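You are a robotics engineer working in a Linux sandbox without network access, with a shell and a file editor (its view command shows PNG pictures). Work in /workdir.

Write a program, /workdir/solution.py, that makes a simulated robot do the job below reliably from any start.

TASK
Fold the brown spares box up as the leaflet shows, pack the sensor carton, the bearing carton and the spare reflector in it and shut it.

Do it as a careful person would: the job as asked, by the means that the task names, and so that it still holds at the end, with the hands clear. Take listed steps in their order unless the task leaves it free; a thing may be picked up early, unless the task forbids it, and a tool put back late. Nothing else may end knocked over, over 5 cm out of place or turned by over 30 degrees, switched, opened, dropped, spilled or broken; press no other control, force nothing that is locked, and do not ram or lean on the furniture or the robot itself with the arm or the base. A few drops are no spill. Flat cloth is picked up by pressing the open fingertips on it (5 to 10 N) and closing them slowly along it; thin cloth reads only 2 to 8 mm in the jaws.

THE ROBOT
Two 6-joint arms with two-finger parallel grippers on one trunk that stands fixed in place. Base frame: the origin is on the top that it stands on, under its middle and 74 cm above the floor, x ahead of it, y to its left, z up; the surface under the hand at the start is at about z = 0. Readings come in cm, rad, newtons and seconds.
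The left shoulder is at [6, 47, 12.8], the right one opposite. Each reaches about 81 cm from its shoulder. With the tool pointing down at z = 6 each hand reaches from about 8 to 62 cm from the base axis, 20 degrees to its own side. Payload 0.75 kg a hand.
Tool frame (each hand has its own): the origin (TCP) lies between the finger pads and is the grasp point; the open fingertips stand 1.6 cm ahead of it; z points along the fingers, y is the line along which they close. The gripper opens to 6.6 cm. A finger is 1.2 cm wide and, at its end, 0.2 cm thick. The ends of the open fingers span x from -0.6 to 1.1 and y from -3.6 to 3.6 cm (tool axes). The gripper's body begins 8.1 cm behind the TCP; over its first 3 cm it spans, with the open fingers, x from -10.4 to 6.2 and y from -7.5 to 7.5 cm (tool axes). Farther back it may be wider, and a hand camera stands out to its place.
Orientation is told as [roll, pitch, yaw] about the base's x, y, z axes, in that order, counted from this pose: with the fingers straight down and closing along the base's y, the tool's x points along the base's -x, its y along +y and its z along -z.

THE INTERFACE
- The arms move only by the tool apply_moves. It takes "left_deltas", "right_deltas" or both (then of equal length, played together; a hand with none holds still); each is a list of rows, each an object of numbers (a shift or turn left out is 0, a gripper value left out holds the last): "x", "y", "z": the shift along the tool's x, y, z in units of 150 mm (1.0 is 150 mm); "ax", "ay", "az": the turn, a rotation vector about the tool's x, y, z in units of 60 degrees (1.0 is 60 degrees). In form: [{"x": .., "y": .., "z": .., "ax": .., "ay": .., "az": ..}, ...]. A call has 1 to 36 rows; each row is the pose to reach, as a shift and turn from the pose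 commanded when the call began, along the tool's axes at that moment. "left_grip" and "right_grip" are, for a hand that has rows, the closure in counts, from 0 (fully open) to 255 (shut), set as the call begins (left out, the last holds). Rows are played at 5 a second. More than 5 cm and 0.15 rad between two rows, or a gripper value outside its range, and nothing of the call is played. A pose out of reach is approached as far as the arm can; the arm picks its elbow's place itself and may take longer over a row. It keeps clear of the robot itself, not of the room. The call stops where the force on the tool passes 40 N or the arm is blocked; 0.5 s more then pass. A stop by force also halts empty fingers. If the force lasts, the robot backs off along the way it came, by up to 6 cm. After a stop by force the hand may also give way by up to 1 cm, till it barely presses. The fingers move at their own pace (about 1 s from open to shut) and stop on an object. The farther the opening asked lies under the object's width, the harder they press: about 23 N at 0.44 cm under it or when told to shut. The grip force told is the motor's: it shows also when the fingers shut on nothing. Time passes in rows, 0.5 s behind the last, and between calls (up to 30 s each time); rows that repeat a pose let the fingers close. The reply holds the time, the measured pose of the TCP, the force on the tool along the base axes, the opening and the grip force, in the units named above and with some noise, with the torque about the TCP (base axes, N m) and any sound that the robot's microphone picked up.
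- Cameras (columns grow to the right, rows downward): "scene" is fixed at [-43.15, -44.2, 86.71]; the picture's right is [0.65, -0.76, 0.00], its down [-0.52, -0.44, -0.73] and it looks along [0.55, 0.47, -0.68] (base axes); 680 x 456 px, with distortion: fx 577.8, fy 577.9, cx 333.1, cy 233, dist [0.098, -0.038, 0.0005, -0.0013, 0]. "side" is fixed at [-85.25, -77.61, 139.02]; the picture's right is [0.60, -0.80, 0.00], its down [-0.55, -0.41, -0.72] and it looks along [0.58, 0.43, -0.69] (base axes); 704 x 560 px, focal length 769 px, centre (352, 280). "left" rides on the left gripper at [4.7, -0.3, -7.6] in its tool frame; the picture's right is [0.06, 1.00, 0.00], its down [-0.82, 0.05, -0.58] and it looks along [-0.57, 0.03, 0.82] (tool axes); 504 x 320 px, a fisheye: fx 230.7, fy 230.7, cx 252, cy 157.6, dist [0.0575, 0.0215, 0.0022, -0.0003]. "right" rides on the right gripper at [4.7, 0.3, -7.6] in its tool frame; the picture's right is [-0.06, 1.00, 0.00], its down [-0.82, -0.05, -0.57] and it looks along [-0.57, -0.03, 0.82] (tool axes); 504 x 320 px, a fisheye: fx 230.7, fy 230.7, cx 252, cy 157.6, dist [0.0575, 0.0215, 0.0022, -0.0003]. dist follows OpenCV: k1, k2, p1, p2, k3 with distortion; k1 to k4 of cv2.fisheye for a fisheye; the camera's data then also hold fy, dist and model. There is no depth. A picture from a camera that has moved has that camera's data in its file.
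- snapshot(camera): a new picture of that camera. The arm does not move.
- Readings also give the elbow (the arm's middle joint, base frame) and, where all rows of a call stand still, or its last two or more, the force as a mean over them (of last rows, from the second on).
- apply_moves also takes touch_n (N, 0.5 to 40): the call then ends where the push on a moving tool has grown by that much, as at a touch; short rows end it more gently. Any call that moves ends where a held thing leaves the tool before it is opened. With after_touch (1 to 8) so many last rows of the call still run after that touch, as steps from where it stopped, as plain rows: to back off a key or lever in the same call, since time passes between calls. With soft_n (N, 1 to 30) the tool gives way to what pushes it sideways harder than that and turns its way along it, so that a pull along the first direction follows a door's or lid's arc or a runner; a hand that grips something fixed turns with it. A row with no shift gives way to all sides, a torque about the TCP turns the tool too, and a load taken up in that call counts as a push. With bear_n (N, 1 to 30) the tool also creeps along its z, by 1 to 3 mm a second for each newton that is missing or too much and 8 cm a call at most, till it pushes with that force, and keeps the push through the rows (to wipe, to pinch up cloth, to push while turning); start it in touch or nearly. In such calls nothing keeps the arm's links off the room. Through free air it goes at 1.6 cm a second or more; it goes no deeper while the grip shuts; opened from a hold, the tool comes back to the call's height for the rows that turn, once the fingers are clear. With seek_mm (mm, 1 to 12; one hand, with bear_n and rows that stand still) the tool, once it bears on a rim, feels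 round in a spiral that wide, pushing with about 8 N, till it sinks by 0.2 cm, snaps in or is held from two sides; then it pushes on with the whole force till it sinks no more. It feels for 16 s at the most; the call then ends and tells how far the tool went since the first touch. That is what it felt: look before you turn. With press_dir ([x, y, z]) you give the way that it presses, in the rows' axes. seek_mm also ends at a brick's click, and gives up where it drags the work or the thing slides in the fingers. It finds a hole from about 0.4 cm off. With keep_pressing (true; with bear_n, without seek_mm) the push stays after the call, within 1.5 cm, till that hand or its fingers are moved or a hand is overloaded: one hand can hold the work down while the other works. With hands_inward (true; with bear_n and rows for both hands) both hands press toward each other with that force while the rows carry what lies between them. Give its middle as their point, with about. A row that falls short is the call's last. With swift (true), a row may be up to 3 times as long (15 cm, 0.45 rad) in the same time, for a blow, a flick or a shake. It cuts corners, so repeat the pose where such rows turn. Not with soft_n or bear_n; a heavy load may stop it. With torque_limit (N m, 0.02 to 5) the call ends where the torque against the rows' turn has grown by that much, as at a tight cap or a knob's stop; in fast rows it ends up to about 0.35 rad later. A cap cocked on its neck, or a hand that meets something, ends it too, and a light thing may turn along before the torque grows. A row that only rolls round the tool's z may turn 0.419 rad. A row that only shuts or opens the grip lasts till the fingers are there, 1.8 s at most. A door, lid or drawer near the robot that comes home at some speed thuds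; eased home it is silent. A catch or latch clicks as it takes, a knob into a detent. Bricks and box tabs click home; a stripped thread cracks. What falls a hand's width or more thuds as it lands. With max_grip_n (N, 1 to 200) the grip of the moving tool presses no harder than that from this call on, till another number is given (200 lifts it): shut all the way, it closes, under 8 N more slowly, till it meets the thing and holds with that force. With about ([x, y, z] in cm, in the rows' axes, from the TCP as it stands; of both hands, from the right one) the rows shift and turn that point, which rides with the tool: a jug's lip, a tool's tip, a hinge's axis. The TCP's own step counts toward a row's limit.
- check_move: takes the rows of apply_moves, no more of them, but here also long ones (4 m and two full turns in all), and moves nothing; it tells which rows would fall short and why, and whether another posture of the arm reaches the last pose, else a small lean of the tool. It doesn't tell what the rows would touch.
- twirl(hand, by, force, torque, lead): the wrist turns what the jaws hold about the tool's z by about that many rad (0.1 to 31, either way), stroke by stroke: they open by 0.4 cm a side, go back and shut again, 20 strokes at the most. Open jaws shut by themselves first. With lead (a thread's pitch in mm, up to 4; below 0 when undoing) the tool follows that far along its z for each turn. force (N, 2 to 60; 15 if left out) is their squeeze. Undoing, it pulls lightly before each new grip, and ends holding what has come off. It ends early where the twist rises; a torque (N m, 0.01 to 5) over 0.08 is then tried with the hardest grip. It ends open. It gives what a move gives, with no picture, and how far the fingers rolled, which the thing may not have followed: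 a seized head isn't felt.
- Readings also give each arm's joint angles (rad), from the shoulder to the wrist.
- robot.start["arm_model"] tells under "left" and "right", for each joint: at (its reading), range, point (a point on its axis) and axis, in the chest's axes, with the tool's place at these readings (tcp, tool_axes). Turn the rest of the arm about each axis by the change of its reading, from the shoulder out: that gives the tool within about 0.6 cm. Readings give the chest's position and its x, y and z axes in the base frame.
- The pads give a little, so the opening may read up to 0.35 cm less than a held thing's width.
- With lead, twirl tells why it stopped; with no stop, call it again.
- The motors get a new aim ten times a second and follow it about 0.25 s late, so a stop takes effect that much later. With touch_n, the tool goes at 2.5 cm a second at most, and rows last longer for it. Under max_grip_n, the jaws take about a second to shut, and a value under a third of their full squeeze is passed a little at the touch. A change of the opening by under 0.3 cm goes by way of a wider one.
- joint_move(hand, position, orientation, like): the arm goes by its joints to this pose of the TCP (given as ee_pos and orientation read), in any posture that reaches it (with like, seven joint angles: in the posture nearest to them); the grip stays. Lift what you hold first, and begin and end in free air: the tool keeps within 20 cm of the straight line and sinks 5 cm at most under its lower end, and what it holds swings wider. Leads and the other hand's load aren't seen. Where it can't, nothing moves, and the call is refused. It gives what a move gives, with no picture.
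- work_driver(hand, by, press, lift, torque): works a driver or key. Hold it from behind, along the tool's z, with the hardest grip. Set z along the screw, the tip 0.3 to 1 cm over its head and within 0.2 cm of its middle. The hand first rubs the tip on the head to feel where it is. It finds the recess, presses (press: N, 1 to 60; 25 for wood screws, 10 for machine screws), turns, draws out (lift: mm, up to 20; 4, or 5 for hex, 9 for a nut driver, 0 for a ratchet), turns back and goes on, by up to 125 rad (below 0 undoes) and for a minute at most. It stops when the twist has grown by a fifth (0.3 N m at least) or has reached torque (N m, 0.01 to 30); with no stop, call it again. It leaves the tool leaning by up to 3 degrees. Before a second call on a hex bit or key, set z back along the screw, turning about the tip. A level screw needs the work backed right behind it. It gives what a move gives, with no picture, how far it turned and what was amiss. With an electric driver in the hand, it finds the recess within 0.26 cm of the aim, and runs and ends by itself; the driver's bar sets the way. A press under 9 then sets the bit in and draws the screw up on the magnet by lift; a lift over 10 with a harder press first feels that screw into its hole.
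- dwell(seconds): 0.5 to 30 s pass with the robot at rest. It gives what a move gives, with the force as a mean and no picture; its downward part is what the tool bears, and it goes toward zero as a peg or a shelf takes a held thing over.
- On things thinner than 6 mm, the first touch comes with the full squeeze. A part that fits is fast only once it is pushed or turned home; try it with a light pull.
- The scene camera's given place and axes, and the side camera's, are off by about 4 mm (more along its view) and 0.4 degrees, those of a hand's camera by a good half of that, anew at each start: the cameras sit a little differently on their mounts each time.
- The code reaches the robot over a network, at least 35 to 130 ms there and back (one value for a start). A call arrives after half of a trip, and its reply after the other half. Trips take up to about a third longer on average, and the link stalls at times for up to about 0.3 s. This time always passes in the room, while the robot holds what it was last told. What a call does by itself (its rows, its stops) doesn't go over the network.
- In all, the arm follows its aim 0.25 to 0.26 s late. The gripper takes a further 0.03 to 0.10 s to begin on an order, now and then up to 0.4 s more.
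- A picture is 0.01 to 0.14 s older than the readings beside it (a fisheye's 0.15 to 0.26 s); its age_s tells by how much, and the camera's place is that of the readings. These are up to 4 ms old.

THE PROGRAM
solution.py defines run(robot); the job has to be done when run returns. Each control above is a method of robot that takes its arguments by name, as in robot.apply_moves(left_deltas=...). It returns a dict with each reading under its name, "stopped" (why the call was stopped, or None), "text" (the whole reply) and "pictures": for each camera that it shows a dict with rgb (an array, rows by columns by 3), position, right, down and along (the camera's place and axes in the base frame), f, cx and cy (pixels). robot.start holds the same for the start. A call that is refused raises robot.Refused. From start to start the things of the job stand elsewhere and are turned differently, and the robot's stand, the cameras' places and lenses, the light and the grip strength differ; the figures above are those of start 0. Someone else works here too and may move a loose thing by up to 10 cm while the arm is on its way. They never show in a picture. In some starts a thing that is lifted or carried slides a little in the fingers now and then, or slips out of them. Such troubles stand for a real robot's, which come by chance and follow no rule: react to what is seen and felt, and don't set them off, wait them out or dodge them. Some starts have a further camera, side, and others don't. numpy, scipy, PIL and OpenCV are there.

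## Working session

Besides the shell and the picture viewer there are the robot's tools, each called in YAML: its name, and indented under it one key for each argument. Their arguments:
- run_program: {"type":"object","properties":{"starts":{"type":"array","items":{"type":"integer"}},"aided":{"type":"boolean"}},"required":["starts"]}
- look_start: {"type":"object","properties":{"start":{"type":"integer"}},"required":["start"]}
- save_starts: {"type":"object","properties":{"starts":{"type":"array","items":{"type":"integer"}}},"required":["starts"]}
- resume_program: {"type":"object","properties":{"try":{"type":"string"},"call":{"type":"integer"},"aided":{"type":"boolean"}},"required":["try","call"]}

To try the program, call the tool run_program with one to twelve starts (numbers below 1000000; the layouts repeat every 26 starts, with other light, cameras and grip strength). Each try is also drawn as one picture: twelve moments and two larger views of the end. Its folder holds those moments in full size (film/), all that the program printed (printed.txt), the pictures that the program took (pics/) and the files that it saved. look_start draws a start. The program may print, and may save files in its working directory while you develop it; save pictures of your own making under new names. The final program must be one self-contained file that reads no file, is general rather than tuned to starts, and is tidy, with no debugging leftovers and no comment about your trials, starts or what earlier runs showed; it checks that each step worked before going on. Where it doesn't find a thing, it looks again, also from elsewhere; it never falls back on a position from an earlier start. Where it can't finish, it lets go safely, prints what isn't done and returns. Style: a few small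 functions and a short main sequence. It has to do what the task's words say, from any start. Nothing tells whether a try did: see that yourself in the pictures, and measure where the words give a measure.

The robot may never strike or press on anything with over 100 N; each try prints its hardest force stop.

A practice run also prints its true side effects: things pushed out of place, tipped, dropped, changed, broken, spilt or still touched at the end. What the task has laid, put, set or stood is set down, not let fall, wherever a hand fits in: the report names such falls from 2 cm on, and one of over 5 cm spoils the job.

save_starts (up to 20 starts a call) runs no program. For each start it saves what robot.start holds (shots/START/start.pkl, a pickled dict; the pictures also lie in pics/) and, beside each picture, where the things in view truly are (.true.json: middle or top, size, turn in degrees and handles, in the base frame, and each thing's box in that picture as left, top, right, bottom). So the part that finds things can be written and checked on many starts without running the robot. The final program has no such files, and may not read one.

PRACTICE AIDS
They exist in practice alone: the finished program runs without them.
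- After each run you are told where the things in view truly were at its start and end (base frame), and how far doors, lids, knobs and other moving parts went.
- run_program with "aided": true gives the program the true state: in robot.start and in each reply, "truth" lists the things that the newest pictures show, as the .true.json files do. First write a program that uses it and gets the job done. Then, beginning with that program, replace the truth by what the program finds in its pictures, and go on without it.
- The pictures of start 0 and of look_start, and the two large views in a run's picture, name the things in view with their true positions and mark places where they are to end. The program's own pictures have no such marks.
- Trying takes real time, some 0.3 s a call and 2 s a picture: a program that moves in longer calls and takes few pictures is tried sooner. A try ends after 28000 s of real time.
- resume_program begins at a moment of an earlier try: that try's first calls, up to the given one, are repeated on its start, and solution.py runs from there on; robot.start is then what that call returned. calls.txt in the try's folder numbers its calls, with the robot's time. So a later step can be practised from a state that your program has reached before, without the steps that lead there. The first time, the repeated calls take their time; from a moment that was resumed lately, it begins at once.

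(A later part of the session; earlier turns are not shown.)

```bash
cd /workdir && W=140 ./C 068_start8 527 545; echo; W=140 ./C 068_start16 509 566; echo; W=140 ./C 068_start8 360 372
```

```text
  528 hold_down:650 l -4.4,2.5,13.9 e-0.0,0.0,-0.2 F0,0,-1 w6.60/0
  529 hold_down:650 l -0.1,8.0,5.9 e-0.1,0.2,-0.1 F-0,-0,2 w0.00/20
  530 hold_down:651 l -0.1,7.9,5.0 e-0.1,0.1,-0.0 F-2,5,18 w0.00/20
  531 view:549 r 0.2,-10.0,22.0 e0.2,-0.0,-0.0 F-0,-2,-2 w6.60/0
  532 view:550 r 0.2,-10.0,22.0 e0.2,0.0,-0.0 F-0,-2,0 w6.60/0
V 534 ok 298 1.0 [19.2 -6.5  0.6] [-0.2 -0.1  0.6] BE+=95/88 BW=19/20 FL=81/76
  535 shut_lid:1136 r -0.2,-29.5,4.3 e-0.2,-0.2,-0.0 F-0,0,1 w0.00/20
  536 shut_lid:1137 r -0.2,-9.0,14.7 e-0.2,-0.1,-0.1 F0,-0,1 w0.00/20 LID=8 FL=81
  537 shut_lid:1137 r -0.3,-9.0,12.8 e-0.3,-0.1,-0.1 F0,-1,2 w0.00/20 BW=85
  538 lower:1130 r -0.2,-6.5,12.8 e-0.2,-0.1,0.0 F-1,-4,-0 w0.00/20 BW=90 LID=15
  539 lower:1130 r -0.1,-4.4,11.9 e-0.1,-0.0,-0.1 F-1,-2,1 w0.00/19 LID=30
  540 lower:1130 r -0.1,-3.4,11.0 e-0.1,-0.2,-0.3 F-1,-2,1 w0.00/20 LID=40
  541 lower:1130 r -0.1,-3.0,10.7 e-0.1,-0.3,-0.1 F-4,-15,12 w0.00/20 LID=42
  542 lower:1130 r 0.0,-2.9,10.7 e0.0,-0.7,0.4 F-5,-25,21 w0.00/20 BE-=98
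  543 lower:1130 r 0.2,-2.9,10.7 e0.2,-1.1,0.9 F-1,-2,2 w0.00/0 box 19.6,-6.2,1.0 BE-=105 sen(17.2,-9.2,1.4,1.0,0) bea(24.1,-6.5,1.3,-89.0,0
!! 543 lower:1130 stopped in row 2 (right hand): the force on the tool passed its limit at 40 N (the readings are from after the stop); the 
!! FAILED 543 stopped in row 2 (right hand): the force on the tool passed  ['shut_lid:1139', 'lower:1130', 'go:179', 'move:515']
  544 let_go:1175 l 0.0,8.0,6.9 e0.0,-0.1,1.4 F-1,0,-2 w0.00/20 BE-=98
  545 let_go:1175 l 0.0,8.0,7.0 e0.1,-0.1,1.4 F-0,-1,-1 w0.00/20 BE-=96

  510 hold_down:650 l -3.9,2.2,13.8 e0.0,-0.1,-0.2 F0,-0,-2 w6.60/0
  511 hold_down:650 l -0.1,8.1,5.9 e-0.1,0.3,-0.2 F0,-0,1 w0.00/20
  512 hold_down:651 l -0.2,7.9,5.0 e-0.2,0.1,-0.1 F-3,3,16 w0.00/21
  513 view:549 r -0.3,-10.1,21.9 e-0.3,-0.1,-0.1 F0,-4,-1 w6.58/0
  514 view:550 r -0.3,-10.1,21.9 e-0.3,-0.1,-0.1 F-0,-3,-1 w6.58/0
V 516 ok 292 1.0 [19.  -7.  -0.3] [-0.4 -0.  -0.3] BW=18/20
  517 shut_lid:1136 r -0.2,-29.5,4.2 e-0.2,-0.1,-0.0 F-0,1,1 w0.00/18
  518 shut_lid:1137 r 0.0,-9.0,14.7 e0.0,-0.1,-0.0 F1,-1,2 w0.00/18 LID=8 FL=81
  519 shut_lid:1137 r -0.1,-9.1,13.0 e-0.1,-0.2,0.0 F-0,-1,1 w0.00/18 BW=85
  520 lower:1130 r 0.2,-6.4,12.9 e0.2,0.0,0.1 F-1,-4,0 w0.00/18 BW=90 LID=16
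  521 lower:1130 r 0.2,-4.5,12.1 e0.2,-0.0,0.0 F-1,-3,1 w0.00/19 LID=30
  522 lower:1130 r 0.2,-3.5,11.2 e0.2,-0.2,-0.1 F-0,-3,2 w0.00/18 BE+=90 LID=38
  523 lower:1130 r 0.2,-2.9,10.7 e0.2,-0.2,-0.1 F-1,-3,1 w0.00/19 LID=44
  524 lower:1130 r 0.2,-2.3,10.1 e0.2,-0.1,-0.3 F-0,-3,1 w0.00/19 W+=86 LID=49
  525 lower:1130 r 0.1,-2.0,9.5 e0.1,-0.2,-0.3 F0,-3,2 w0.00/18 LID=54
  526 shut_lid:1140 l -0.2,11.1,7.8 e-0.2,0.1,-0.2 F1,-2,-0 w0.00/20
  527 lower:1130 r 0.2,-1.4,8.8 e0.2,-0.2,-0.1 F-1,-3,2 w0.00/18 LID=60
  528 lower:1130 r 0.1,-1.0,7.9 e0.1,-0.2,-0.2 F-0,-2,2 w0.00/18 LID=68
  529 view:549 l -0.2,11.1,12.0 e-0.2,0.1,-0.0 F-0,0,-2 w0.00/20
  530 view:549 l -0.2,20.0,11.8 e-0.2,0.0,-0.2 F1,-3,1 w6.60/0
  531 view:550 l -0.2,20.1,11.8 e-0.2,0.1,-0.2 F1,-3,0 w6.60/0
V 533 ok 278 0.99 [18.9 -6.8 -0.1] [-0.5  0.  -0.1]
  534 shut_lid:1145 l 0.1,10.5,7.7 e0.1,0.0,-0.1 F-1,2,0 w0.00/20
  535 lower:1130 r -0.1,-1.2,7.0 e-0.1,-0.2,-0.4 F0,1,3 w0.00/18 LID=75
  536 shut_lid:1147 l 0.2,7.5,7.0 e0.2,0.6,-0.1 F-2,15,5 w0.00/20 BW=89 LID=77
  537 lower:1130 r -0.1,-1.4,6.9 e-0.1,-0.6,-0.0 F-3,-10,14 w0.00/18
  538 lower:1130 r -0.0,-1.3,6.9 e-0.0,-0.5,0.4 F-4,-14,21 w0.00/18
  539 shut_lid:1149 l -0.1,10.0,8.0 e-0.1,-0.0,0.0 F2,-2,-0 w0.00/20 BW=90 FL=78 sen(16.3,-9.6,1.4,-1.0,0) bea(24.0,-7.1,1.3,90.0,0) spa(16.
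  540 lower:1130 r 0.1,-0.8,6.0 e0.1,-0.2,-0.0 F-1,-0,8 w0.00/19 W+=87 LID=83 FL=56
  541 lower:1130 r 0.1,-0.8,5.7 e0.1,-0.2,0.1 F-1,-4,11 w0.00/19 LID=85 FL=42
  542 lower:1130 r 0.1,-0.7,5.6 e0.1,-0.1,0.4 F-2,-5,14 w0.00/18 box 19.6,-6.4,0.0 IW=98 FL=32
  543 shut_lid:1151 r 0.1,-0.5,5.5 e0.1,0.0,0.3 F-1,-3,11 w0.00/19 LID=87 FL=22
  544 shut_lid:1152 r 0.1,-1.7,6.9 e0.1,-0.2,-0.2 F1,2,-2 w0.00/18 BW=86 LID=80 FL=45
  545 park:207 l 0.3,10.1,20.0 e0.3,0.1,-0.0 F-1,0,-1 w0.00/21
  546 park:207 l 12.9,51.8,22.0 e-0.0,0.0,-0.0 F-3,-1,-3 w0.00/20
  547 view:549 r 0.2,-1.7,15.1 e0.2,-0.2,0.1 F1,-0,-1 w0.00/19 BW=78 W+=86 LID=59
  548 view:549 r 0.2,-3.1,15.2 e0.2,-0.1,0.2 F1,-3,-0 w6.58/0
  549 view:550 r 0.2,-3.1,15.2 e0.2,-0.1,0.2 F0,-3,-1 w6.58/0
V 551 ok 229 0.91 [19.1 -6.5 -0.5] [-0.5 -0.  -0.5] LID=57/59 FL=89/45
  552 hold_down:650 l -0.2,7.8,6.1 e-0.2,0.0,0.0 F-0,-1,1 w0.00/21
  553 hold_down:651 l -0.3,7.8,5.0 e-0.3,0.0,-0.1 F0,2,16 w0.00/20 W+=83
  554 view:549 r -0.0,-3.3,21.9 e0.0,0.0,-0.1 F-0,-1,-1 w6.58/0 LID=52
  555 view:549 r 0.2,-10.1,22.0 e0.2,-0.1,0.0 F1,2,1 w6.58/0
  556 view:550 r 0.2,-10.1,22.0 e0.2,-0.1,0.0 F0,3,1 w6.58/0
V 558 ok 307 0.82 [19.1 -6.5 -0.3] [-0.5 -0.  -0.3] BW=51/78 W+=87/83 FL=89/45
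  559 shut_lid:1136 r -0.1,-22.8,13.7 e-0.1,-0.0,-0.2 F-0,1,1 w0.00/19 BE+=88
  560 shut_lid:1137 r -0.3,-8.7,12.8 e-0.3,0.1,-0.1 F1,0,1 w0.00/18 BW=52 LID=56
  561 lower:1130 r -0.2,-6.1,12.6 e-0.2,0.3,-0.1 F-1,-2,0 w0.00/18 BW=63
  562 lower:1130 r 0.2,-4.9,12.3 e0.2,-0.5,0.3 F-4,-19,14 w0.00/18 BW=65 LID=60 sen(16.7,-9.5,1.4,1.0,0) bea(24.3,-6.7,1.3,91.0,0)
  563 lower:1130 r 0.7,-4.1,12.2 e0.7,-0.9,0.9 F-5,-30,22 w0.00/19 box 20.1,-6.0,3.0 BW=68 WT=83 IW=96 W-=86 sen(17.0,-9.3,1.4,3.0,0) bea(24
  564 lower:1130 r 0.8,-4.0,12.2 e0.8,-1.3,1.3 F-0,0,1 w0.00/1 BW=70 LID=58
!! 564 lower:1130 stopped in row 2 (right hand): the force on the tool passed its limit at 40 N (the readings are from after the stop); the 
!! FAILED 564 stopped in row 2 (right hand): the force on the tool passed  ['shut_lid:1139', 'lower:1130', 'go:179', 'move:515']
  565 let_go:1175 l -0.0,8.2,6.8 e-0.0,0.2,1.2 F-0,-0,-1 w0.00/20 BE-=112
  566 let_go:1175 l -0.0,8.2,6.9 e-0.0,0.1,1.3 F-0,-0,-1 w0.00/21

  360 hold_down:650 l 0.3,7.7,6.2 e0.3,-0.1,0.1 F-1,-0,1 w0.00/20
  361 hold_down:651 l 0.2,7.7,5.1 e0.2,-0.1,0.0 F1,-2,11 w0.00/20
  362 raise_lid:918 r 10.7,-22.2,8.2 e-0.4,-0.1,-0.0 F0,0,2 w4.50/0
  363 raise_lid:919 r 10.9,-6.7,16.9 e-0.2,0.0,-0.1 F-2,-3,-2 w4.50/0 LID=5
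  364 raise_lid:920 r 10.6,-8.6,16.9 e-0.5,0.2,-0.1 F1,3,-0 w0.18/25
  365 fold_wing:940 r 10.9,-7.3,17.0 e0.1,0.0,-0.1 F-2,-4,0 w0.21/24 W+=26
  366 fold_wing:940 r 9.8,-6.2,17.0 e0.1,-0.0,-0.1 F-0,-3,-1 w0.21/25 W+=58
  367 fold_wing:940 r 8.5,-6.1,17.0 e0.4,-0.3,-0.1 F4,3,1 w0.21/25 W+=89
  368 fold_wing:940 r 7.2,-6.6,17.0 e0.5,-0.3,-0.1 F3,2,1 w0.21/26 W+=120 FL=-6
  369 fold_wing:940 r 6.7,-8.2,17.0 e1.0,-0.8,-0.0 F3,-1,1 w0.45/25 W+=139 LID=-6 FL=-15
  370 fold_wing:941 r 6.6,-8.3,17.0 e1.0,-0.8,-0.0 F4,-1,0 w0.45/25
  371 fold_wing:943 r 8.3,-5.9,16.9 e0.0,-0.0,-0.1 F-1,-4,0 w0.21/25 W+=88 LID=7 FL=-5
  372 fold_wing:944 r 8.2,-6.0,23.9 e-0.1,0.1,-0.1 F-2,-3,-1 w3.00/0 BW=36
```

```bash
cd /workdir && W=140 ./C 068_start1 520 540; echo;  W=140 ./C 068_start9 498 520; echo; W=140 ./C 068_start5 552 575
```

```text
  520 shut_lid:1137 r -0.3,-9.0,12.9 e-0.3,-0.1,-0.1 F-1,-0,1 w0.00/25 BW=85
  521 lower:1130 r -0.1,-6.5,12.7 e-0.1,-0.1,-0.1 F-1,-3,1 w0.00/25 LID=15 BW=90
  522 lower:1130 r -0.1,-4.5,11.8 e-0.1,-0.1,-0.2 F-0,-3,0 w0.00/25 LID=30
  523 lower:1130 r -0.1,-3.4,11.1 e-0.1,-0.2,-0.2 F-1,-2,1 w0.00/25 LID=40
  524 lower:1130 r -0.1,-2.9,10.6 e-0.1,-0.2,-0.2 F-1,-2,1 w0.00/25 LID=44
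  525 lower:1130 r -0.1,-2.5,10.1 e-0.1,-0.3,-0.3 F-0,-3,2 w0.00/25 LID=49
  526 lower:1130 r -0.0,-2.1,9.5 e-0.0,-0.4,-0.3 F-0,-3,2 w0.00/25 LID=54
  527 shut_lid:1140 l -0.2,10.9,7.8 e-0.2,-0.1,-0.2 F-0,-3,-1 w0.00/23
  528 lower:1130 r -0.0,-1.6,8.6 e-0.0,-0.4,-0.4 F-0,-3,1 w0.00/25 LID=61
  529 lower:1130 r -0.1,-1.2,7.7 e-0.1,-0.4,-0.4 F-1,-3,2 w0.00/25 W+=87 LID=69
  530 view:549 l -0.1,10.9,11.9 e-0.1,-0.1,-0.1 F0,0,-2 w0.00/23
  531 view:549 l -0.1,20.1,11.8 e-0.1,0.1,-0.2 F0,-3,-1 w6.56/0
  532 view:550 l -0.1,20.1,11.8 e-0.1,0.1,-0.2 F0,-2,-1 w6.56/0
V 534 ok 286 0.94 [19.3 -6.5  2.1] [ 0.2 -0.1  0.1] FL=77/82
  535 shut_lid:1145 l 0.1,10.4,7.8 e0.1,-0.1,0.0 F-0,3,-0 w0.00/26
  536 lower:1130 r -0.4,-1.3,7.0 e-0.4,-0.3,-0.4 F1,1,2 w0.00/25 LID=74
  537 shut_lid:1147 l 0.2,7.4,7.0 e0.2,0.5,-0.1 F-1,15,6 w0.00/26 FL=89
  538 lower:1130 r -0.3,-1.4,7.0 e-0.3,-0.5,0.0 F-2,-10,16 w0.00/25 IW=98 FL=90
  539 lower:1130 r -0.3,-1.4,7.0 e-0.3,-0.6,0.4 F-3,-18,24 w0.00/25 BE-=92 WT=82
!! FAILED 539 the lid has met a wall ['persist:1184', 'once:1300', 'shut_lid:1148', 'lower:1132']
  540 let_go:1175 l 0.1,7.3,7.6 e0.1,0.1,0.0 F0,3,1 w0.00/25 BE+=96 BE-=96

  498 view:550 r 0.3,-10.0,22.3 e0.3,-0.0,0.3 F-1,-2,-0 w6.59/0
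V 500 ok 262 1.0 [19.1 -6.7  0.8] [-0.1 -0.1 -0.2] BE+=93/88 BW=19/19
  501 shut_lid:1136 r -0.1,-29.4,4.7 e-0.1,-0.2,0.2 F0,1,0 w0.00/26
  502 shut_lid:1137 r -0.1,-9.0,14.7 e-0.1,-0.2,-0.1 F-0,-0,1 w0.00/26 LID=8 FL=81
  503 shut_lid:1137 r -0.1,-9.0,12.8 e-0.1,-0.1,-0.1 F0,-0,1 w0.00/26 BW=85
  504 lower:1130 r -0.1,-6.4,12.7 e-0.1,0.0,-0.0 F-1,-4,-0 w0.00/26 BW=90 LID=16
  505 lower:1130 r -0.0,-4.5,11.9 e-0.0,-0.1,-0.1 F-0,-3,2 w0.00/26 LID=30
  506 lower:1130 r -0.1,-3.3,11.1 e-0.1,-0.1,-0.2 F-0,-3,1 w0.00/25 LID=40
  507 lower:1130 r -0.0,-2.9,10.5 e-0.0,-0.2,-0.3 F-0,-3,1 w0.00/26 LID=44
  508 lower:1130 r -0.0,-2.4,10.0 e-0.0,-0.2,-0.4 F0,-3,-0 w0.00/26 W+=86 LID=50
  509 lower:1130 r 0.0,-2.0,9.4 e0.0,-0.3,-0.4 F-0,-3,1 w0.00/26 LID=55
  510 shut_lid:1140 l 0.0,11.1,7.8 e0.0,0.1,-0.2 F1,-2,-1 w0.00/23
  511 lower:1130 r -0.0,-1.5,8.6 e-0.0,-0.3,-0.4 F-0,-2,1 w0.00/26 LID=61
  512 lower:1130 r -0.0,-1.1,7.7 e-0.0,-0.3,-0.4 F-1,-3,3 w0.00/26 LID=69
  513 view:549 l 0.1,11.1,11.8 e0.1,0.1,-0.2 F0,0,-2 w0.00/23
  514 view:549 l 0.0,20.1,11.9 e0.0,0.1,-0.1 F2,-3,0 w6.55/0
  515 view:550 l 0.0,20.1,11.9 e0.0,0.1,-0.1 F1,-2,0 w6.55/0
V 517 ok 291 1.0 [19.1 -6.5  1.1] [-0.1 -0.1  0.1]
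  518 shut_lid:1145 l -0.1,10.5,7.8 e-0.1,0.0,-0.0 F-1,3,-0 w0.00/25
  519 lower:1130 r -0.3,-1.4,7.0 e-0.3,-0.3,-0.5 F-0,1,2 w0.00/26 LID=75
  520 shut_lid:1147 l 0.1,7.5,7.0 e0.1,0.6,-0.1 F-3,17,7 w0.00/26 BW=88 LID=77 FL=83

  554 shut_lid:1136 r 0.3,-29.4,4.4 e0.3,-0.1,0.1 F1,1,2 w0.00/24
  555 shut_lid:1137 r 0.1,-9.0,14.8 e0.1,-0.1,-0.0 F-0,-0,2 w0.00/24 FL=82 LID=7
  556 shut_lid:1137 r 0.1,-9.0,12.8 e0.1,-0.1,-0.1 F0,0,1 w0.00/24 BW=84
  557 lower:1130 r 0.2,-6.4,12.6 e0.2,-0.1,-0.1 F-1,-4,0 w0.00/24 LID=15 BW=90
  558 lower:1130 r 0.2,-4.5,11.9 e0.2,-0.1,-0.2 F-1,-3,2 w0.00/24 LID=29
  559 lower:1130 r 0.2,-3.4,11.1 e0.2,-0.1,-0.2 F-1,-3,1 w0.00/24 LID=39
  560 lower:1130 r 0.2,-2.9,10.6 e0.2,-0.2,-0.2 F-1,-3,2 w0.00/24 LID=43
  561 lower:1130 r 0.3,-2.5,10.0 e0.3,-0.3,-0.3 F-1,-2,2 w0.00/25 LID=48
  562 lower:1130 r 0.3,-2.1,9.4 e0.3,-0.3,-0.4 F-0,-2,1 w0.00/24 W+=86 LID=54
  563 shut_lid:1140 l 0.0,11.0,7.9 e0.0,-0.0,-0.1 F1,-2,-0 w0.00/26
  564 lower:1130 r 0.3,-1.6,8.6 e0.3,-0.3,-0.4 F-1,-2,2 w0.00/24 LID=60
  565 lower:1130 r 0.3,-1.1,7.8 e0.3,-0.4,-0.3 F-1,-3,2 w0.00/24 LID=68
  566 view:549 l -0.0,11.0,12.1 e-0.0,-0.0,0.1 F-0,-0,-1 w0.00/26
  567 view:549 l -0.1,20.1,11.9 e-0.1,0.1,-0.1 F1,-2,-0 w6.60/0
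  568 view:550 l -0.1,20.1,11.9 e-0.1,0.1,-0.1 F1,-3,-1 w6.60/0
V 570 ok 326 0.99 [19.2 -6.7  0.9] [-0.5 -0.   0.9]
  571 shut_lid:1145 l 0.0,10.4,7.9 e0.0,-0.1,0.1 F-1,2,-1 w0.00/26
  572 lower:1130 r 0.1,-1.3,7.1 e0.1,-0.2,-0.4 F-0,1,3 w0.00/24 LID=73
  573 shut_lid:1147 l 0.2,6.9,7.0 e0.2,0.0,-0.1 F-1,4,0 w0.00/25 FL=105
  574 lower:1130 r 0.2,-1.2,6.7 e0.2,-0.3,-0.3 F-0,-2,7 w0.00/24 FL=106 LID=77
  575 lower:1130 r 0.2,-1.1,6.5 e0.2,-0.4,-0.1 F-2,-4,9 w0.00/24 FL=110
```

```bash
cd /workdir && W=130 ./C 068_start9 521 532; echo; W=130 ./C 068_start5 576 640; echo; W=130 ./C 068_start4 617 624; ls runs/068_start5 runs/068_start5/film
```

```text
  521 lower:1130 r -0.2,-1.5,6.9 e-0.2,-0.6,-0.0 F-3,-10,16 w0.00/25
  522 lower:1130 r -0.2,-1.4,6.9 e-0.2,-0.6,0.4 F-4,-14,19 w0.00/26 BW=90 LID=75 FL=86
  523 shut_lid:1149 l -0.1,10.0,8.0 e-0.1,-0.0,-0.0 F0,-3,-0 w0.00/26 LID=81 FL=65 sen(16.0,-9.6,1.4,-179.0,0)
  524 lower:1130 r -0.1,-1.0,5.9 e-0.1,-0.3,-0.2 F-0,-2,8 w0.00/26 W+=87 LID=84 FL=52
  525 lower:1130 r -0.1,-0.9,5.7 e-0.1,-0.2,0.0 F-1,-3,11 w0.00/26 box 19.3,-6.2,1.0 FL=42 spa(15.8,-4.1,1.2,180.0,0)
  526 lower:1130 r -0.0,-0.7,5.6 e-0.0,-0.1,0.3 F-1,-5,14 w0.00/26 LID=86 FL=32 bea(23.4,-6.5,1.3,-179.0,0)
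  527 shut_lid:1151 r -0.0,-0.7,5.5 e-0.0,-0.0,0.3 F-1,-3,12 w0.00/26 FL=24
  528 shut_lid:1152 r -0.2,-1.9,6.8 e-0.2,-0.4,-0.2 F1,2,-1 w0.00/26 BW=86 LID=79 FL=48
  529 park:207 l 0.1,9.9,20.0 e0.1,-0.1,0.0 F1,0,-2 w0.00/25
  530 park:207 l 13.7,51.2,22.0 e-0.2,-0.1,0.0 F-2,0,-1 w0.00/25
  531 view:549 r -0.0,-1.7,15.0 e-0.0,-0.1,-0.0 F1,-0,-2 w0.00/26 BW=70 W+=84 LID=58
  532 view:549 r 0.0,-3.0,15.0 e0.0,-0.0,-0.0 F-1,-3,-2 w6.61/0 BW=66 BE-=88

  576 shut_lid:1149 l -0.0,9.9,8.0 e-0.0,-0.1,-0.0 F1,-2,-0 w0.00/26 FL=95 LID=82
  577 lower:1130 r 0.2,-1.0,5.7 e0.2,-0.3,-0.3 F0,0,4 w0.00/24 LID=86
  578 lower:1130 r 0.2,-1.0,5.4 e0.2,-0.4,-0.2 F-1,0,3 w0.00/24 FL=92 LID=88
  579 lower:1130 r 0.2,-0.9,5.0 e0.2,-0.3,-0.3 F-0,-1,6 w0.00/25 FL=89 LID=91 BE-=90
  580 shut_lid:1151 r 0.2,-0.9,4.9 e0.2,-0.3,-0.3 F1,0,7 w0.00/24
  581 shut_lid:1152 r 0.3,-1.8,6.9 e0.3,-0.3,-0.1 F2,2,-2 w0.00/24
  582 park:207 l -0.0,9.9,20.1 e-0.0,-0.1,0.1 F0,-1,-1 w0.00/26
  583 park:207 l 13.4,51.5,21.9 e-0.1,-0.1,-0.1 F-2,0,-1 w0.00/26
  584 view:549 r 0.3,-1.8,15.1 e0.3,-0.2,0.1 F-0,0,-2 w0.00/24
  585 view:549 r 0.2,-3.1,15.0 e0.2,-0.1,0.0 F-2,-3,-0 w6.60/0
  586 view:550 r 0.2,-3.1,15.0 e0.2,-0.1,0.0 F-2,-3,-1 w6.60/0
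V 588 ok 334 1.0 [19.2 -6.7  0.5] [-0.4 -0.   0.5] LID=84/92
  589 hold_down:650 l -0.3,7.8,6.0 e-0.3,0.0,-0.1 F0,0,1 w0.00/26
  590 hold_down:651 l -0.2,7.8,5.1 e-0.2,-0.0,0.1 F0,0,15 w0.00/25
  591 view:549 r 0.3,-3.1,22.0 e-0.0,-0.1,-0.0 F1,-0,-2 w6.60/0
  592 view:549 r 0.0,-10.1,22.0 e0.0,-0.1,-0.0 F1,3,-1 w6.60/0
  593 view:550 r 0.0,-10.1,22.0 e0.0,-0.1,-0.0 F1,2,1 w6.60/0
V 595 ok 333 1.0 [19.2 -6.7  0.7] [-0.4 -0.   0.7] BW=90/90 LID=86/93
  596 shut_lid:1136 r -0.1,-9.7,18.5 e-0.1,0.0,0.0 F-0,0,1 w0.00/23
  597 shut_lid:1137 r -0.0,-8.9,12.9 e-0.0,-0.0,-0.0 F0,0,1 w0.00/23 FL=87 BW=88
  598 lower:1130 r -0.2,-6.2,12.7 e-0.2,0.2,-0.0 F-1,-3,0 w0.00/23
  599 lower:1130 r -0.2,-4.4,11.7 e-0.2,0.1,-0.3 F-1,-3,0 w0.00/23
  600 lower:1130 r -0.2,-3.3,10.9 e-0.2,-0.1,-0.4 F-0,-2,-0 w0.00/23
  601 lower:1130 r -0.2,-2.9,10.3 e-0.2,-0.2,-0.5 F0,-3,-1 w0.00/23
  602 lower:1130 r -0.2,-2.4,9.8 e-0.2,-0.2,-0.6 F-1,-1,0 w0.00/23
  603 lower:1130 r -0.2,-2.0,9.2 e-0.2,-0.2,-0.6 F-1,-2,-1 w0.00/23
  604 shut_lid:1140 l 0.0,11.1,8.0 e0.0,0.1,0.0 F1,-3,-0 w0.00/26 box 19.6,-6.1,0.0 sen(17.0,-9.2,1.4,-179.0,0) bea(24.2,-6.3,1.3,
  605 lower:1130 r -0.2,-1.5,8.4 e-0.2,-0.2,-0.5 F-1,-1,0 w0.00/23
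  606 lower:1130 r -0.1,-1.0,7.6 e-0.1,-0.2,-0.5 F-1,-1,-0 w0.00/23
  607 view:549 l 0.2,11.0,12.1 e0.2,-0.0,0.1 F-0,0,-1 w0.00/26
  608 view:549 l 0.0,20.1,12.0 e0.0,0.1,0.0 F1,-3,0 w6.60/0
  609 view:550 l 0.0,20.1,12.0 e0.0,0.1,-0.0 F1,-2,0 w6.60/0
V 611 ok 306 1.0 [19.2 -6.1  0.9] [-0.4 -0.   0.9] BE+=94/89 LID=87/93
  612 shut_lid:1145 l 0.1,10.4,7.8 e0.1,-0.1,0.0 F-0,2,0 w0.00/23
  613 lower:1130 r -0.2,-1.7,6.7 e-0.2,-0.4,-0.6 F1,0,1 w0.00/23
  614 shut_lid:1147 l 0.0,6.8,7.1 e0.0,-0.1,-0.0 F-0,3,-0 w0.00/23
  615 lower:1130 r -0.3,-1.6,6.2 e-0.3,-0.4,-0.7 F1,0,1 w0.00/23
  616 lower:1130 r -0.2,-1.5,5.9 e-0.2,-0.3,-0.6 F0,0,1 w0.00/24
  617 shut_lid:1149 l -0.0,9.9,8.1 e-0.0,-0.1,0.1 F0,-3,0 w0.00/23
  618 lower:1130 r -0.2,-1.3,5.4 e-0.2,-0.3,-0.6 F-1,0,1 w0.00/23
  619 lower:1130 r -0.2,-1.3,5.2 e-0.2,-0.3,-0.5 F-1,-1,3 w0.00/24
  620 lower:1130 r -0.2,-1.2,4.9 e-0.2,-0.2,-0.3 F-1,-1,5 w0.00/23 LID=93
  621 shut_lid:1151 r -0.2,-1.1,4.9 e-0.2,-0.2,-0.3 F1,-2,8 w0.00/23
  622 shut_lid:1152 r -0.2,-2.1,6.8 e-0.2,-0.2,-0.2 F-0,1,0 w0.00/23 FL=86
  623 park:207 l 0.0,9.9,20.2 e0.0,-0.1,0.2 F-0,0,-1 w0.00/22
  624 park:207 l 13.6,50.7,22.0 e0.0,-0.2,0.0 F-1,0,-3 w0.00/23
  625 view:549 r -0.0,-2.0,15.0 e-0.0,-0.1,0.0 F-0,-0,-1 w0.00/23
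  626 view:549 r -0.0,-3.0,14.9 e-0.0,0.0,-0.1 F-0,-3,-1 w6.60/0
  627 view:550 r -0.0,-2.9,14.9 e-0.0,0.1,-0.1 F-1,-2,-0 w6.60/0
V 629 ok 270 1.0 [19.2 -6.2  0.4] [-0.4 -0.1  0.4] BE+=94/90 LID=87/94
# 23 629 clear_hands [] 23:40:29
  630 park:207 r -0.0,-3.0,20.1 e-0.1,-0.1,0.1 F-0,-0,-2 w6.60/0
  631 park:207 r 7.4,-34.1,24.0 e-0.2,-0.2,-0.0 F2,1,0 w6.60/0
# 24 631 <lambda> [] 23:40:32

  619 shut_lid:1145 l -0.2,10.2,7.8 e-0.2,-0.3,-0.0 F-1,2,-1 w0.00/24
  620 lower:1130 r -0.1,-1.5,7.1 e-0.1,-0.3,-0.3 F1,2,3 w0.00/23 LID=74
  621 shut_lid:1147 l -0.0,7.4,6.9 e-0.0,0.5,-0.2 F-3,15,6 w0.00/24 FL=89
  622 lower:1130 r -0.1,-1.6,7.0 e-0.1,-0.6,0.1 F-2,-11,16 w0.00/23
  623 lower:1130 r -0.1,-1.6,7.0 e-0.1,-0.7,0.4 F-4,-19,25 w0.00/22 WT=83 IW=96 BE-=93
!! FAILED 623 the lid has met a wall ['persist:1184', 'once:1300', 'shut_lid:1148', 'lower:1132']
  624 let_go:1175 l -0.0,7.5,7.4 e-0.0,0.3,-0.2 F-0,4,-1 w0.00/24 BE-=97
runs/068_start5:
calls.txt
dat.pkl
film
film.png
log.txt
looks.pkl
pics
printed.txt
raw.pkl
solution.py

runs/068_start5/film:
00_0s.png
01_78s.png
02_203s.png
03_414s.png
04_547s.png
05_698s.png
06_923s.png
07_1012s.png
08_1056s.png
09_1095s.png
10_1210s.png
11_1287s.png
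```

```bash
cd /workdir
grep -h '^V' runs/068*/log.txt runs/066*/log.txt | grep -oE '(W[+-]|FL)=[0-9-]+/[0-9]{2}' | tr '\n' ' '; cat dev/ed.py; echo; W=150 ./C 068_start7 257 300
```

```text
W+=85/85 W-=87/87 FL=77/76 FL=77/82 W+=83/83 W-=87/87 FL=78/76 FL=89/45 W+=87/83 FL=89/45 W-=91/85 FL=88/46 W-=91/84 FL=88/45 W-=91/84 FL=88/45 W-=91/84 FL=88/45 W-=91/84 FL=88/45 W+=84/84 W-=86/88 FL=78/76 W-=90/86 W-=90/86 W-=90/86 W-=90/86 W-=90/86 W-=90/86 W-=90/86 W-=90/86 W+=86/84 W-=88/87 FL=79/76 FL=80/76 W+=83/88 W+=83/88 W-=86/89 FL=80/76 FL=81/76 W+=83/87 FL=81/66 FL=81/66 FL=81/66 FL=81/66 W+=84/88 W-=88/87 FL=79/76 W+=89/83 FL=89/48 W+=89/84 FL=89/48 W+=89/85 W-=90/85 FL=89/48 W+=89/85 FL=89/48 W+=89/85 FL=90/48 FL=89/48 W+=88/83 FL=89/63 W+=81/83 W-=85/85 FL=76/76 W+=82/83 W-=84/85 FL=79/76 FL=80/76 W+=82/82 W-=84/86 FL=77/75 FL=77/81 W+=90/85 FL=89/48 W+=87/82 FL=88/48 W+=83/82 W-=84/85 FL=77/76 def sub(p,*pairs):
    p='/workdir/src/'+p; s=open(p).read()
    for a,b in zip(pairs[::2],pairs[1::2]):
        if isinstance(a,tuple):
            i=s.index(a[0]); j=s.index(a[1],i+1) if a[1] else len(s); s=s[:i]+b+s[j:]
        else:
            assert s.count(a)==1,(s.count(a),a); s=s.replace(a,b)
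    open(p,'w').write(s)

  258 roll_front:830 r -0.2,-11.9,11.9 e-0.2,0.1,-0.1 F0,1,0 w6.60/0
  259 view:549 l -0.2,19.9,16.0 e-0.2,-0.1,-0.0 F-0,2,-1 w6.56/0
  260 view:550 l -0.2,19.9,16.0 e-0.2,-0.1,0.0 F-1,3,-1 w6.56/0
V 262 ok 299 1.0 [ 17.8 -12.8   0.2] [ 0.1 -0.1  0.2] FW=25/26
  263 roll_front:833 l 0.2,24.2,14.0 e0.2,0.2,-0.0 F1,-2,-0 w0.00/16
  264 hold_side:808 r 8.6,-2.5,1.8 e-0.3,0.0,-0.0 F0,0,2 w4.99/0
  265 hold_side:809 r 8.5,-2.4,1.8 e-0.2,0.1,-0.0 F2,1,3 w0.35/21 S+=92 FE+=89
  266 hold_side:810 r 8.4,-2.5,1.7 e-0.3,0.0,-0.1 F3,4,10 w0.35/21 box 17.4,-13.0,1.0
  267 roll_front:835 l 0.2,18.2,2.3 e0.2,0.1,0.0 F-1,2,1 w0.00/16
  268 roll_front:836 l 0.2,9.1,8.7 e0.2,0.0,0.2 F0,5,0 w0.00/16 IW=7 WT=8 FW=78 S-=76
  269 roll_front:837 l 0.1,10.6,7.8 e0.1,-0.1,0.2 F1,-3,0 w5.19/0 IW=5 WT=6 FW=85 FE-=88
  270 roll_front:838 l 0.3,6.5,5.1 e0.3,-0.2,0.0 F1,1,5 w5.30/2 IW=13 WT=59 FW=90 S-=81 FE-=105
  271 roll_front:838 l 0.3,6.3,4.3 e0.3,-0.1,0.0 F2,1,7 w5.28/1 IW=16 WT=68 S-=84 FE-=107
  272 leave_side:815 r 8.1,-2.9,1.1 e-0.6,-0.4,-0.7 F-0,-0,-2 w4.05/0 WT=70
  273 leave_side:816 r 7.0,-6.1,8.5 e-0.4,-0.1,-0.4 F-0,0,-2 w4.05/0
  274 hold_side:808 r -9.2,-2.4,1.8 e-0.3,0.1,0.0 F-0,-1,0 w4.95/0 S+=88 WT=71
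  275 hold_side:809 r -9.0,-2.3,1.8 e-0.3,0.2,0.0 F-4,-2,1 w0.40/20 IW=14 WT=75 S-=92 FE-=90
  276 hold_side:810 r -9.0,-2.3,1.8 e-0.3,0.2,0.0 F-3,1,14 w0.40/21
  277 roll_front:841 r -9.0,-2.3,1.8 e-0.3,0.2,0.0 F-3,1,12 w0.40/21
  278 leave_side:815 r -8.9,-2.5,1.4 e-0.2,-0.0,-0.4 F-1,0,-2 w3.98/0 WT=77 S-=88
  279 leave_side:816 r -7.6,-5.9,8.9 e-0.2,0.1,-0.0 F-1,-0,-2 w3.98/0
  280 roll_front:843 r -0.3,-14.9,15.1 e-0.3,0.1,0.1 F-1,1,-2 w3.98/0
  281 roll_front:844 l -0.2,7.0,4.5 e-0.2,0.2,-0.8 F-1,2,2 w5.24/1 box 17.3,-12.5,2.0 IW=12 WT=86
  282 roll_front:847 l -0.2,7.2,3.3 e-0.2,0.5,-0.9 F0,-0,6 w4.93/0 S+=90 FE+=91 IW=17 WT=98
  283 roll_front:847 l -0.1,7.0,2.5 e-0.1,0.4,-0.7 F0,-0,6 w3.94/0 box 17.3,-12.2,1.0 IW=30
  284 roll_front:847 l -0.2,7.3,1.8 e-0.2,0.4,-0.5 F-0,-1,2 w3.39/2 IW=46
!! 284 roll_front:847 stopped in row 4 (left hand): the held thing left the tool; the commanded pose is now the measured one
  285 roll_front:847 l -0.2,7.2,2.2 e-0.2,-0.3,0.5 F-0,3,3 w3.52/2 WT=93 FW=88
!! 285 roll_front:847 stopped in row 3 (left hand): the held thing left the tool; the commanded pose is now the measured one
  286 roll_front:848 l -0.4,7.1,2.2 e-0.4,-0.7,1.4 F-2,1,16 w1.76/20 box 17.1,-13.1,0.0 IW=70 WT=91
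  287 roll_front:850 l -0.4,7.1,2.2 e-0.4,-0.7,1.4 F-0,2,16 w1.74/21
  288 roll_front:850 l -0.4,7.1,2.2 e-0.4,-0.7,1.4 F-2,2,15 w1.72/21 IW=73 WT=89
  289 roll_front:850 l -0.4,7.1,2.2 e-0.4,-0.7,1.4 F-1,2,14 w1.69/21
  290 roll_front:850 l -0.4,7.1,2.2 e-0.4,-0.7,1.4 F-1,2,14 w1.67/21 IW=76 WT=87
  291 roll_front:850 l -0.3,7.1,2.2 e-0.3,-0.7,1.4 F-1,2,14 w1.65/21
  292 roll_front:850 l -0.3,7.1,2.2 e-0.3,-0.7,1.4 F-1,2,15 w1.63/22 IW=79 WT=85
  293 roll_front:850 l -0.3,7.1,2.2 e-0.3,-0.7,1.4 F-2,1,15 w1.58/21
  294 roll_front:850 l -0.3,7.1,2.2 e-0.3,-0.6,1.4 F-1,2,15 w1.56/21 IW=82 WT=83
  295 roll_front:850 l -0.3,7.1,2.2 e-0.3,-0.6,1.4 F-1,0,14 w1.54/21
  296 roll_front:850 l -0.3,7.1,2.2 e-0.3,-0.6,1.4 F-1,2,15 w1.52/21 IW=86 WT=81
  297 roll_front:850 l -0.3,7.1,2.3 e-0.3,-0.6,1.4 F-2,2,14 w1.47/21 IW=87
  298 roll_front:850 l -0.3,7.1,2.3 e-0.3,-0.6,1.4 F-1,2,14 w1.43/21 IW=89 WT=79
  299 roll_front:850 l -0.3,7.1,2.2 e-0.3,-0.6,1.4 F-2,2,14 w1.41/22 S+=88 IW=91
  300 roll_front:850 l -0.3,7.1,2.2 e-0.3,-0.6,1.4 F-2,2,14 w1.36/21 IW=92 WT=77
```

```bash
cd /workdir && W=150 ./C 068_start7 304 312; echo; W=150 ./C 068_start19 252 275 | cut -c1-120; echo ...; W=150 ./C 068_start19 323 348
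```

```text
  304 roll_front:850 l -0.3,7.2,2.2 e-0.3,-0.6,1.4 F-1,3,14 w1.21/21 IW=99 WT=73
  305 roll_front:850 l -0.3,7.2,2.2 e-0.3,-0.6,1.4 F-1,2,13 w1.19/21 IW=101
  306 roll_front:850 l -0.2,7.2,2.2 e-0.2,-0.6,1.3 F-1,4,13 w1.12/21
  307 roll_front:853 l -0.2,7.2,2.2 e-0.2,-0.5,1.3 F-1,2,14 w1.08/21 IW=105 WT=70
  308 roll_front:855 l -0.1,7.7,8.1 e-0.1,-0.2,-0.9 F0,-2,-1 w3.04/2 box 17.5,-11.3,0.0 t=11 IW=81
  309 roll_front:830 r -0.7,-12.0,11.6 e-0.7,-0.0,-0.4 F0,2,1 w3.98/0
  310 view:549 l -0.1,7.7,15.3 e-0.1,-0.2,-0.7 F-1,6,-1 w3.04/2 box 17.5,-10.1,1.0 t=22 IW=80 WT=68
  311 view:549 l -0.3,19.8,15.2 e-0.3,-0.2,-0.8 F1,-2,-0 w6.60/0 box 17.5,-11.0,1.0 t=0 FE+=85 IW=58 WT=51 FW=52 FE-=86
!! 311 view:549 heard: thud
  312 view:550 l -0.3,19.9,15.2 e-0.3,-0.1,-0.8 F0,-3,0 w6.60/0
V 314 ok 238 0.85 [ 17.7 -11.1   0.8] [ 0.2 -0.1 -0.2] S+=83/88 S-=80/88 FW=54/52 WT=0/51 IW=0/58

  252 fold_ear:773 r -5.1,7.9,8.8 e0.0,-0.1,0.2 F0,-0,-2 w2.98/0 FE-=89 S-=76
# 11 252 crease_front [] 23:30:05
  253 park:207 l 7.3,16.7,20.0 e0.3,0.2,0.0 F1,0,-1 w0.00/25 box 21.5,-16.9,4.0
  254 park:207 l 12.9,62.1,22.0 e0.1,-0.0,0.0 F-1,-1,-2 w0.00/26
  255 view:549 r -5.1,7.8,15.1 e0.0,-0.1,0.1 F1,-0,-1 w2.98/0
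  256 view:549 r -0.1,-3.0,15.0 e-0.1,-0.0,0.0 F1,3,0 w6.58/0
  257 view:550 r -0.1,-3.0,15.0 e-0.1,-0.0,0.0 F1,2,0 w6.58/0
V 259 ok 270 1.0 [ 21.3 -17.    4.1] [-0.2 -0.1  0.1] FW=0/0
  260 carry:738 r 8.8,-0.3,3.0 e-0.1,-0.3,0.2 F1,1,1 w3.48/0
  261 carry:739 r 8.6,-0.3,2.8 e-0.3,-0.3,0.0 F-2,-0,8 w0.19/33 box 21.1,-16.9,4.0 S+=82
  262 carry:740 r -7.6,-9.1,3.0 e0.1,-0.0,0.2 F2,1,-0 w0.18/33 box 11.0,-18.4,-64.0
  263 carry:743 r 8.9,0.0,3.0 e0.0,0.0,0.2 F-1,1,-1 w3.48/0 S+=76
  264 view:549 r 9.0,-0.1,15.0 e0.1,-0.1,0.0 F1,1,-1 w3.48/0
  265 view:549 r -0.0,-3.2,15.1 e-0.0,-0.2,0.1 F2,-1,-1 w6.58/0
  266 view:550 r -0.0,-3.1,15.1 e-0.0,-0.1,0.1 F2,-1,-1 w6.58/0
V 268 ok 217 1.0 [ 10.7 -18.4 -64.4] [-0.3  0.  -0.4]
  269 crease_front:791 r -5.1,8.1,2.7 e0.0,0.3,0.1 F-1,0,1 w2.98/0
  270 crease_front:792 r -5.1,8.1,2.6 e0.1,0.3,-0.0 F-0,1,3 w0.18/33 box 11.3,-18.1,-65.0
  271 crease_front:793 r -5.2,9.8,1.7 e-0.1,-0.1,-0.2 F0,-2,5 w0.20/33 box 4.8,-13.1,-102.0 t=33 FW=32 FE-=52 S-=57 BW=-
  272 crease_front:794 r -5.2,9.9,1.7 e-0.1,0.0,-0.3 F0,-3,3 w0.19/33
  273 crease_front:795 r -5.2,8.2,2.8 e-0.0,0.4,0.2 F-3,3,1 w0.24/33 box 6.2,-15.3,-92.0 t=1 FW=16 FE-=63 S-=76 BW=1
  274 crease_front:796 r -4.9,8.0,9.7 e0.2,0.2,0.1 F0,0,-1 w3.04/0 FE-=71
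  275 view:549 r -5.0,8.0,15.1 e0.2,0.2,0.1 F1,-1,-1 w3.04/0
...
  324 roll_front:833 l -0.1,24.3,14.0 e-0.1,0.3,0.0 F1,-2,-0 w0.00/25
  325 hold_side:808 r 8.7,-2.4,1.7 e-0.2,0.1,-0.1 F1,0,1 w4.98/0
  326 hold_side:809 r 8.4,-2.3,1.6 e-0.2,0.2,-0.2 F2,0,3 w0.31/33 box 17.7,-13.6,2.0 S+=92
  327 hold_side:810 r 8.2,-2.6,1.5 e-0.4,-0.1,-0.3 F4,2,11 w0.30/33
  328 roll_front:835 l 0.0,18.5,1.9 e0.0,0.3,-0.1 F-1,3,0 w0.00/26
  329 roll_front:836 l -0.0,9.2,8.7 e-0.0,0.2,0.2 F-0,5,-0 w0.00/25 WT=8 FW=75 IW=7 FE-=84 S-=74
  330 roll_front:837 l -0.2,10.8,7.8 e-0.2,0.0,0.2 F1,-3,-0 w5.20/0 FE+=90 WT=2 FW=52 IW=1 FE-=89
  331 roll_front:838 l -0.3,7.2,4.0 e-0.3,0.5,-1.1 F-0,5,1 w5.22/1 FW=63
  332 roll_front:838 l -0.3,7.0,3.3 e-0.3,0.5,-1.0 F0,2,2 w5.21/1 FW=61
  333 leave_side:815 r 8.0,-2.9,1.0 e-0.7,-0.4,-0.8 F-0,0,-2 w4.00/0 box 16.6,-14.8,1.0 FW=51 S+=76
  334 leave_side:816 r 6.8,-5.8,8.6 e-0.6,0.2,-0.3 F-1,-0,-2 w4.00/0
  335 hold_side:808 r -9.4,-2.4,1.8 e-0.4,0.1,0.0 F-0,-1,-1 w5.00/0
  336 hold_side:809 r -9.0,-2.3,1.9 e-0.3,0.2,0.1 F-2,-3,5 w0.35/33 box 17.7,-15.6,-2.0 FW=48 S-=92
  337 hold_side:810 r -9.0,-2.2,1.8 e-0.3,0.3,0.0 F-1,-0,15 w0.36/33
  338 roll_front:841 r -9.0,-2.2,1.8 e-0.3,0.3,0.0 F-3,-1,17 w0.36/33
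  339 leave_side:815 r -8.9,-2.5,1.3 e-0.2,-0.0,-0.5 F0,-0,-1 w4.06/0 S-=76
  340 leave_side:816 r -7.6,-6.0,8.8 e-0.2,-0.0,-0.0 F-1,1,-2 w4.06/0
  341 roll_front:843 r -0.3,-14.7,14.9 e-0.3,0.3,-0.1 F-0,1,-2 w4.06/0
  342 roll_front:844 l -0.0,7.4,4.1 e-0.0,0.7,-1.2 F-1,4,-0 w5.20/0 box 18.0,-16.8,-2.0 t=5 FW=47 BW=2 LID=2
  343 roll_front:847 l -0.1,7.5,2.9 e-0.1,0.8,-1.3 F0,0,1 w4.96/0 box 18.0,-17.9,-2.0 t=0 BW=0 LID=-0
  344 roll_front:847 l -0.0,7.1,2.2 e-0.0,0.6,-1.0 F0,0,4 w4.00/1 box 18.1,-18.8,-2.0 WT=4 FW=42 IW=3
  345 roll_front:847 l -0.1,7.3,1.8 e-0.1,0.3,-0.5 F1,-3,4 w3.20/3 WT=14 FW=35 IW=12
  346 roll_front:847 l -0.3,7.5,1.9 e-0.3,0.1,0.1 F1,-5,5 w2.32/4 box 18.4,-17.8,0.0 WT=20 IW=14
  347 roll_front:848 l -0.2,7.4,2.3 e-0.2,-0.3,1.5 F1,-2,11 w1.00/30 box 18.3,-17.3,0.0 WT=36 FW=41 IW=4
  348 roll_front:850 l -0.2,7.4,2.3 e-0.2,-0.3,1.5 F-0,-1,11 w0.99/29
```

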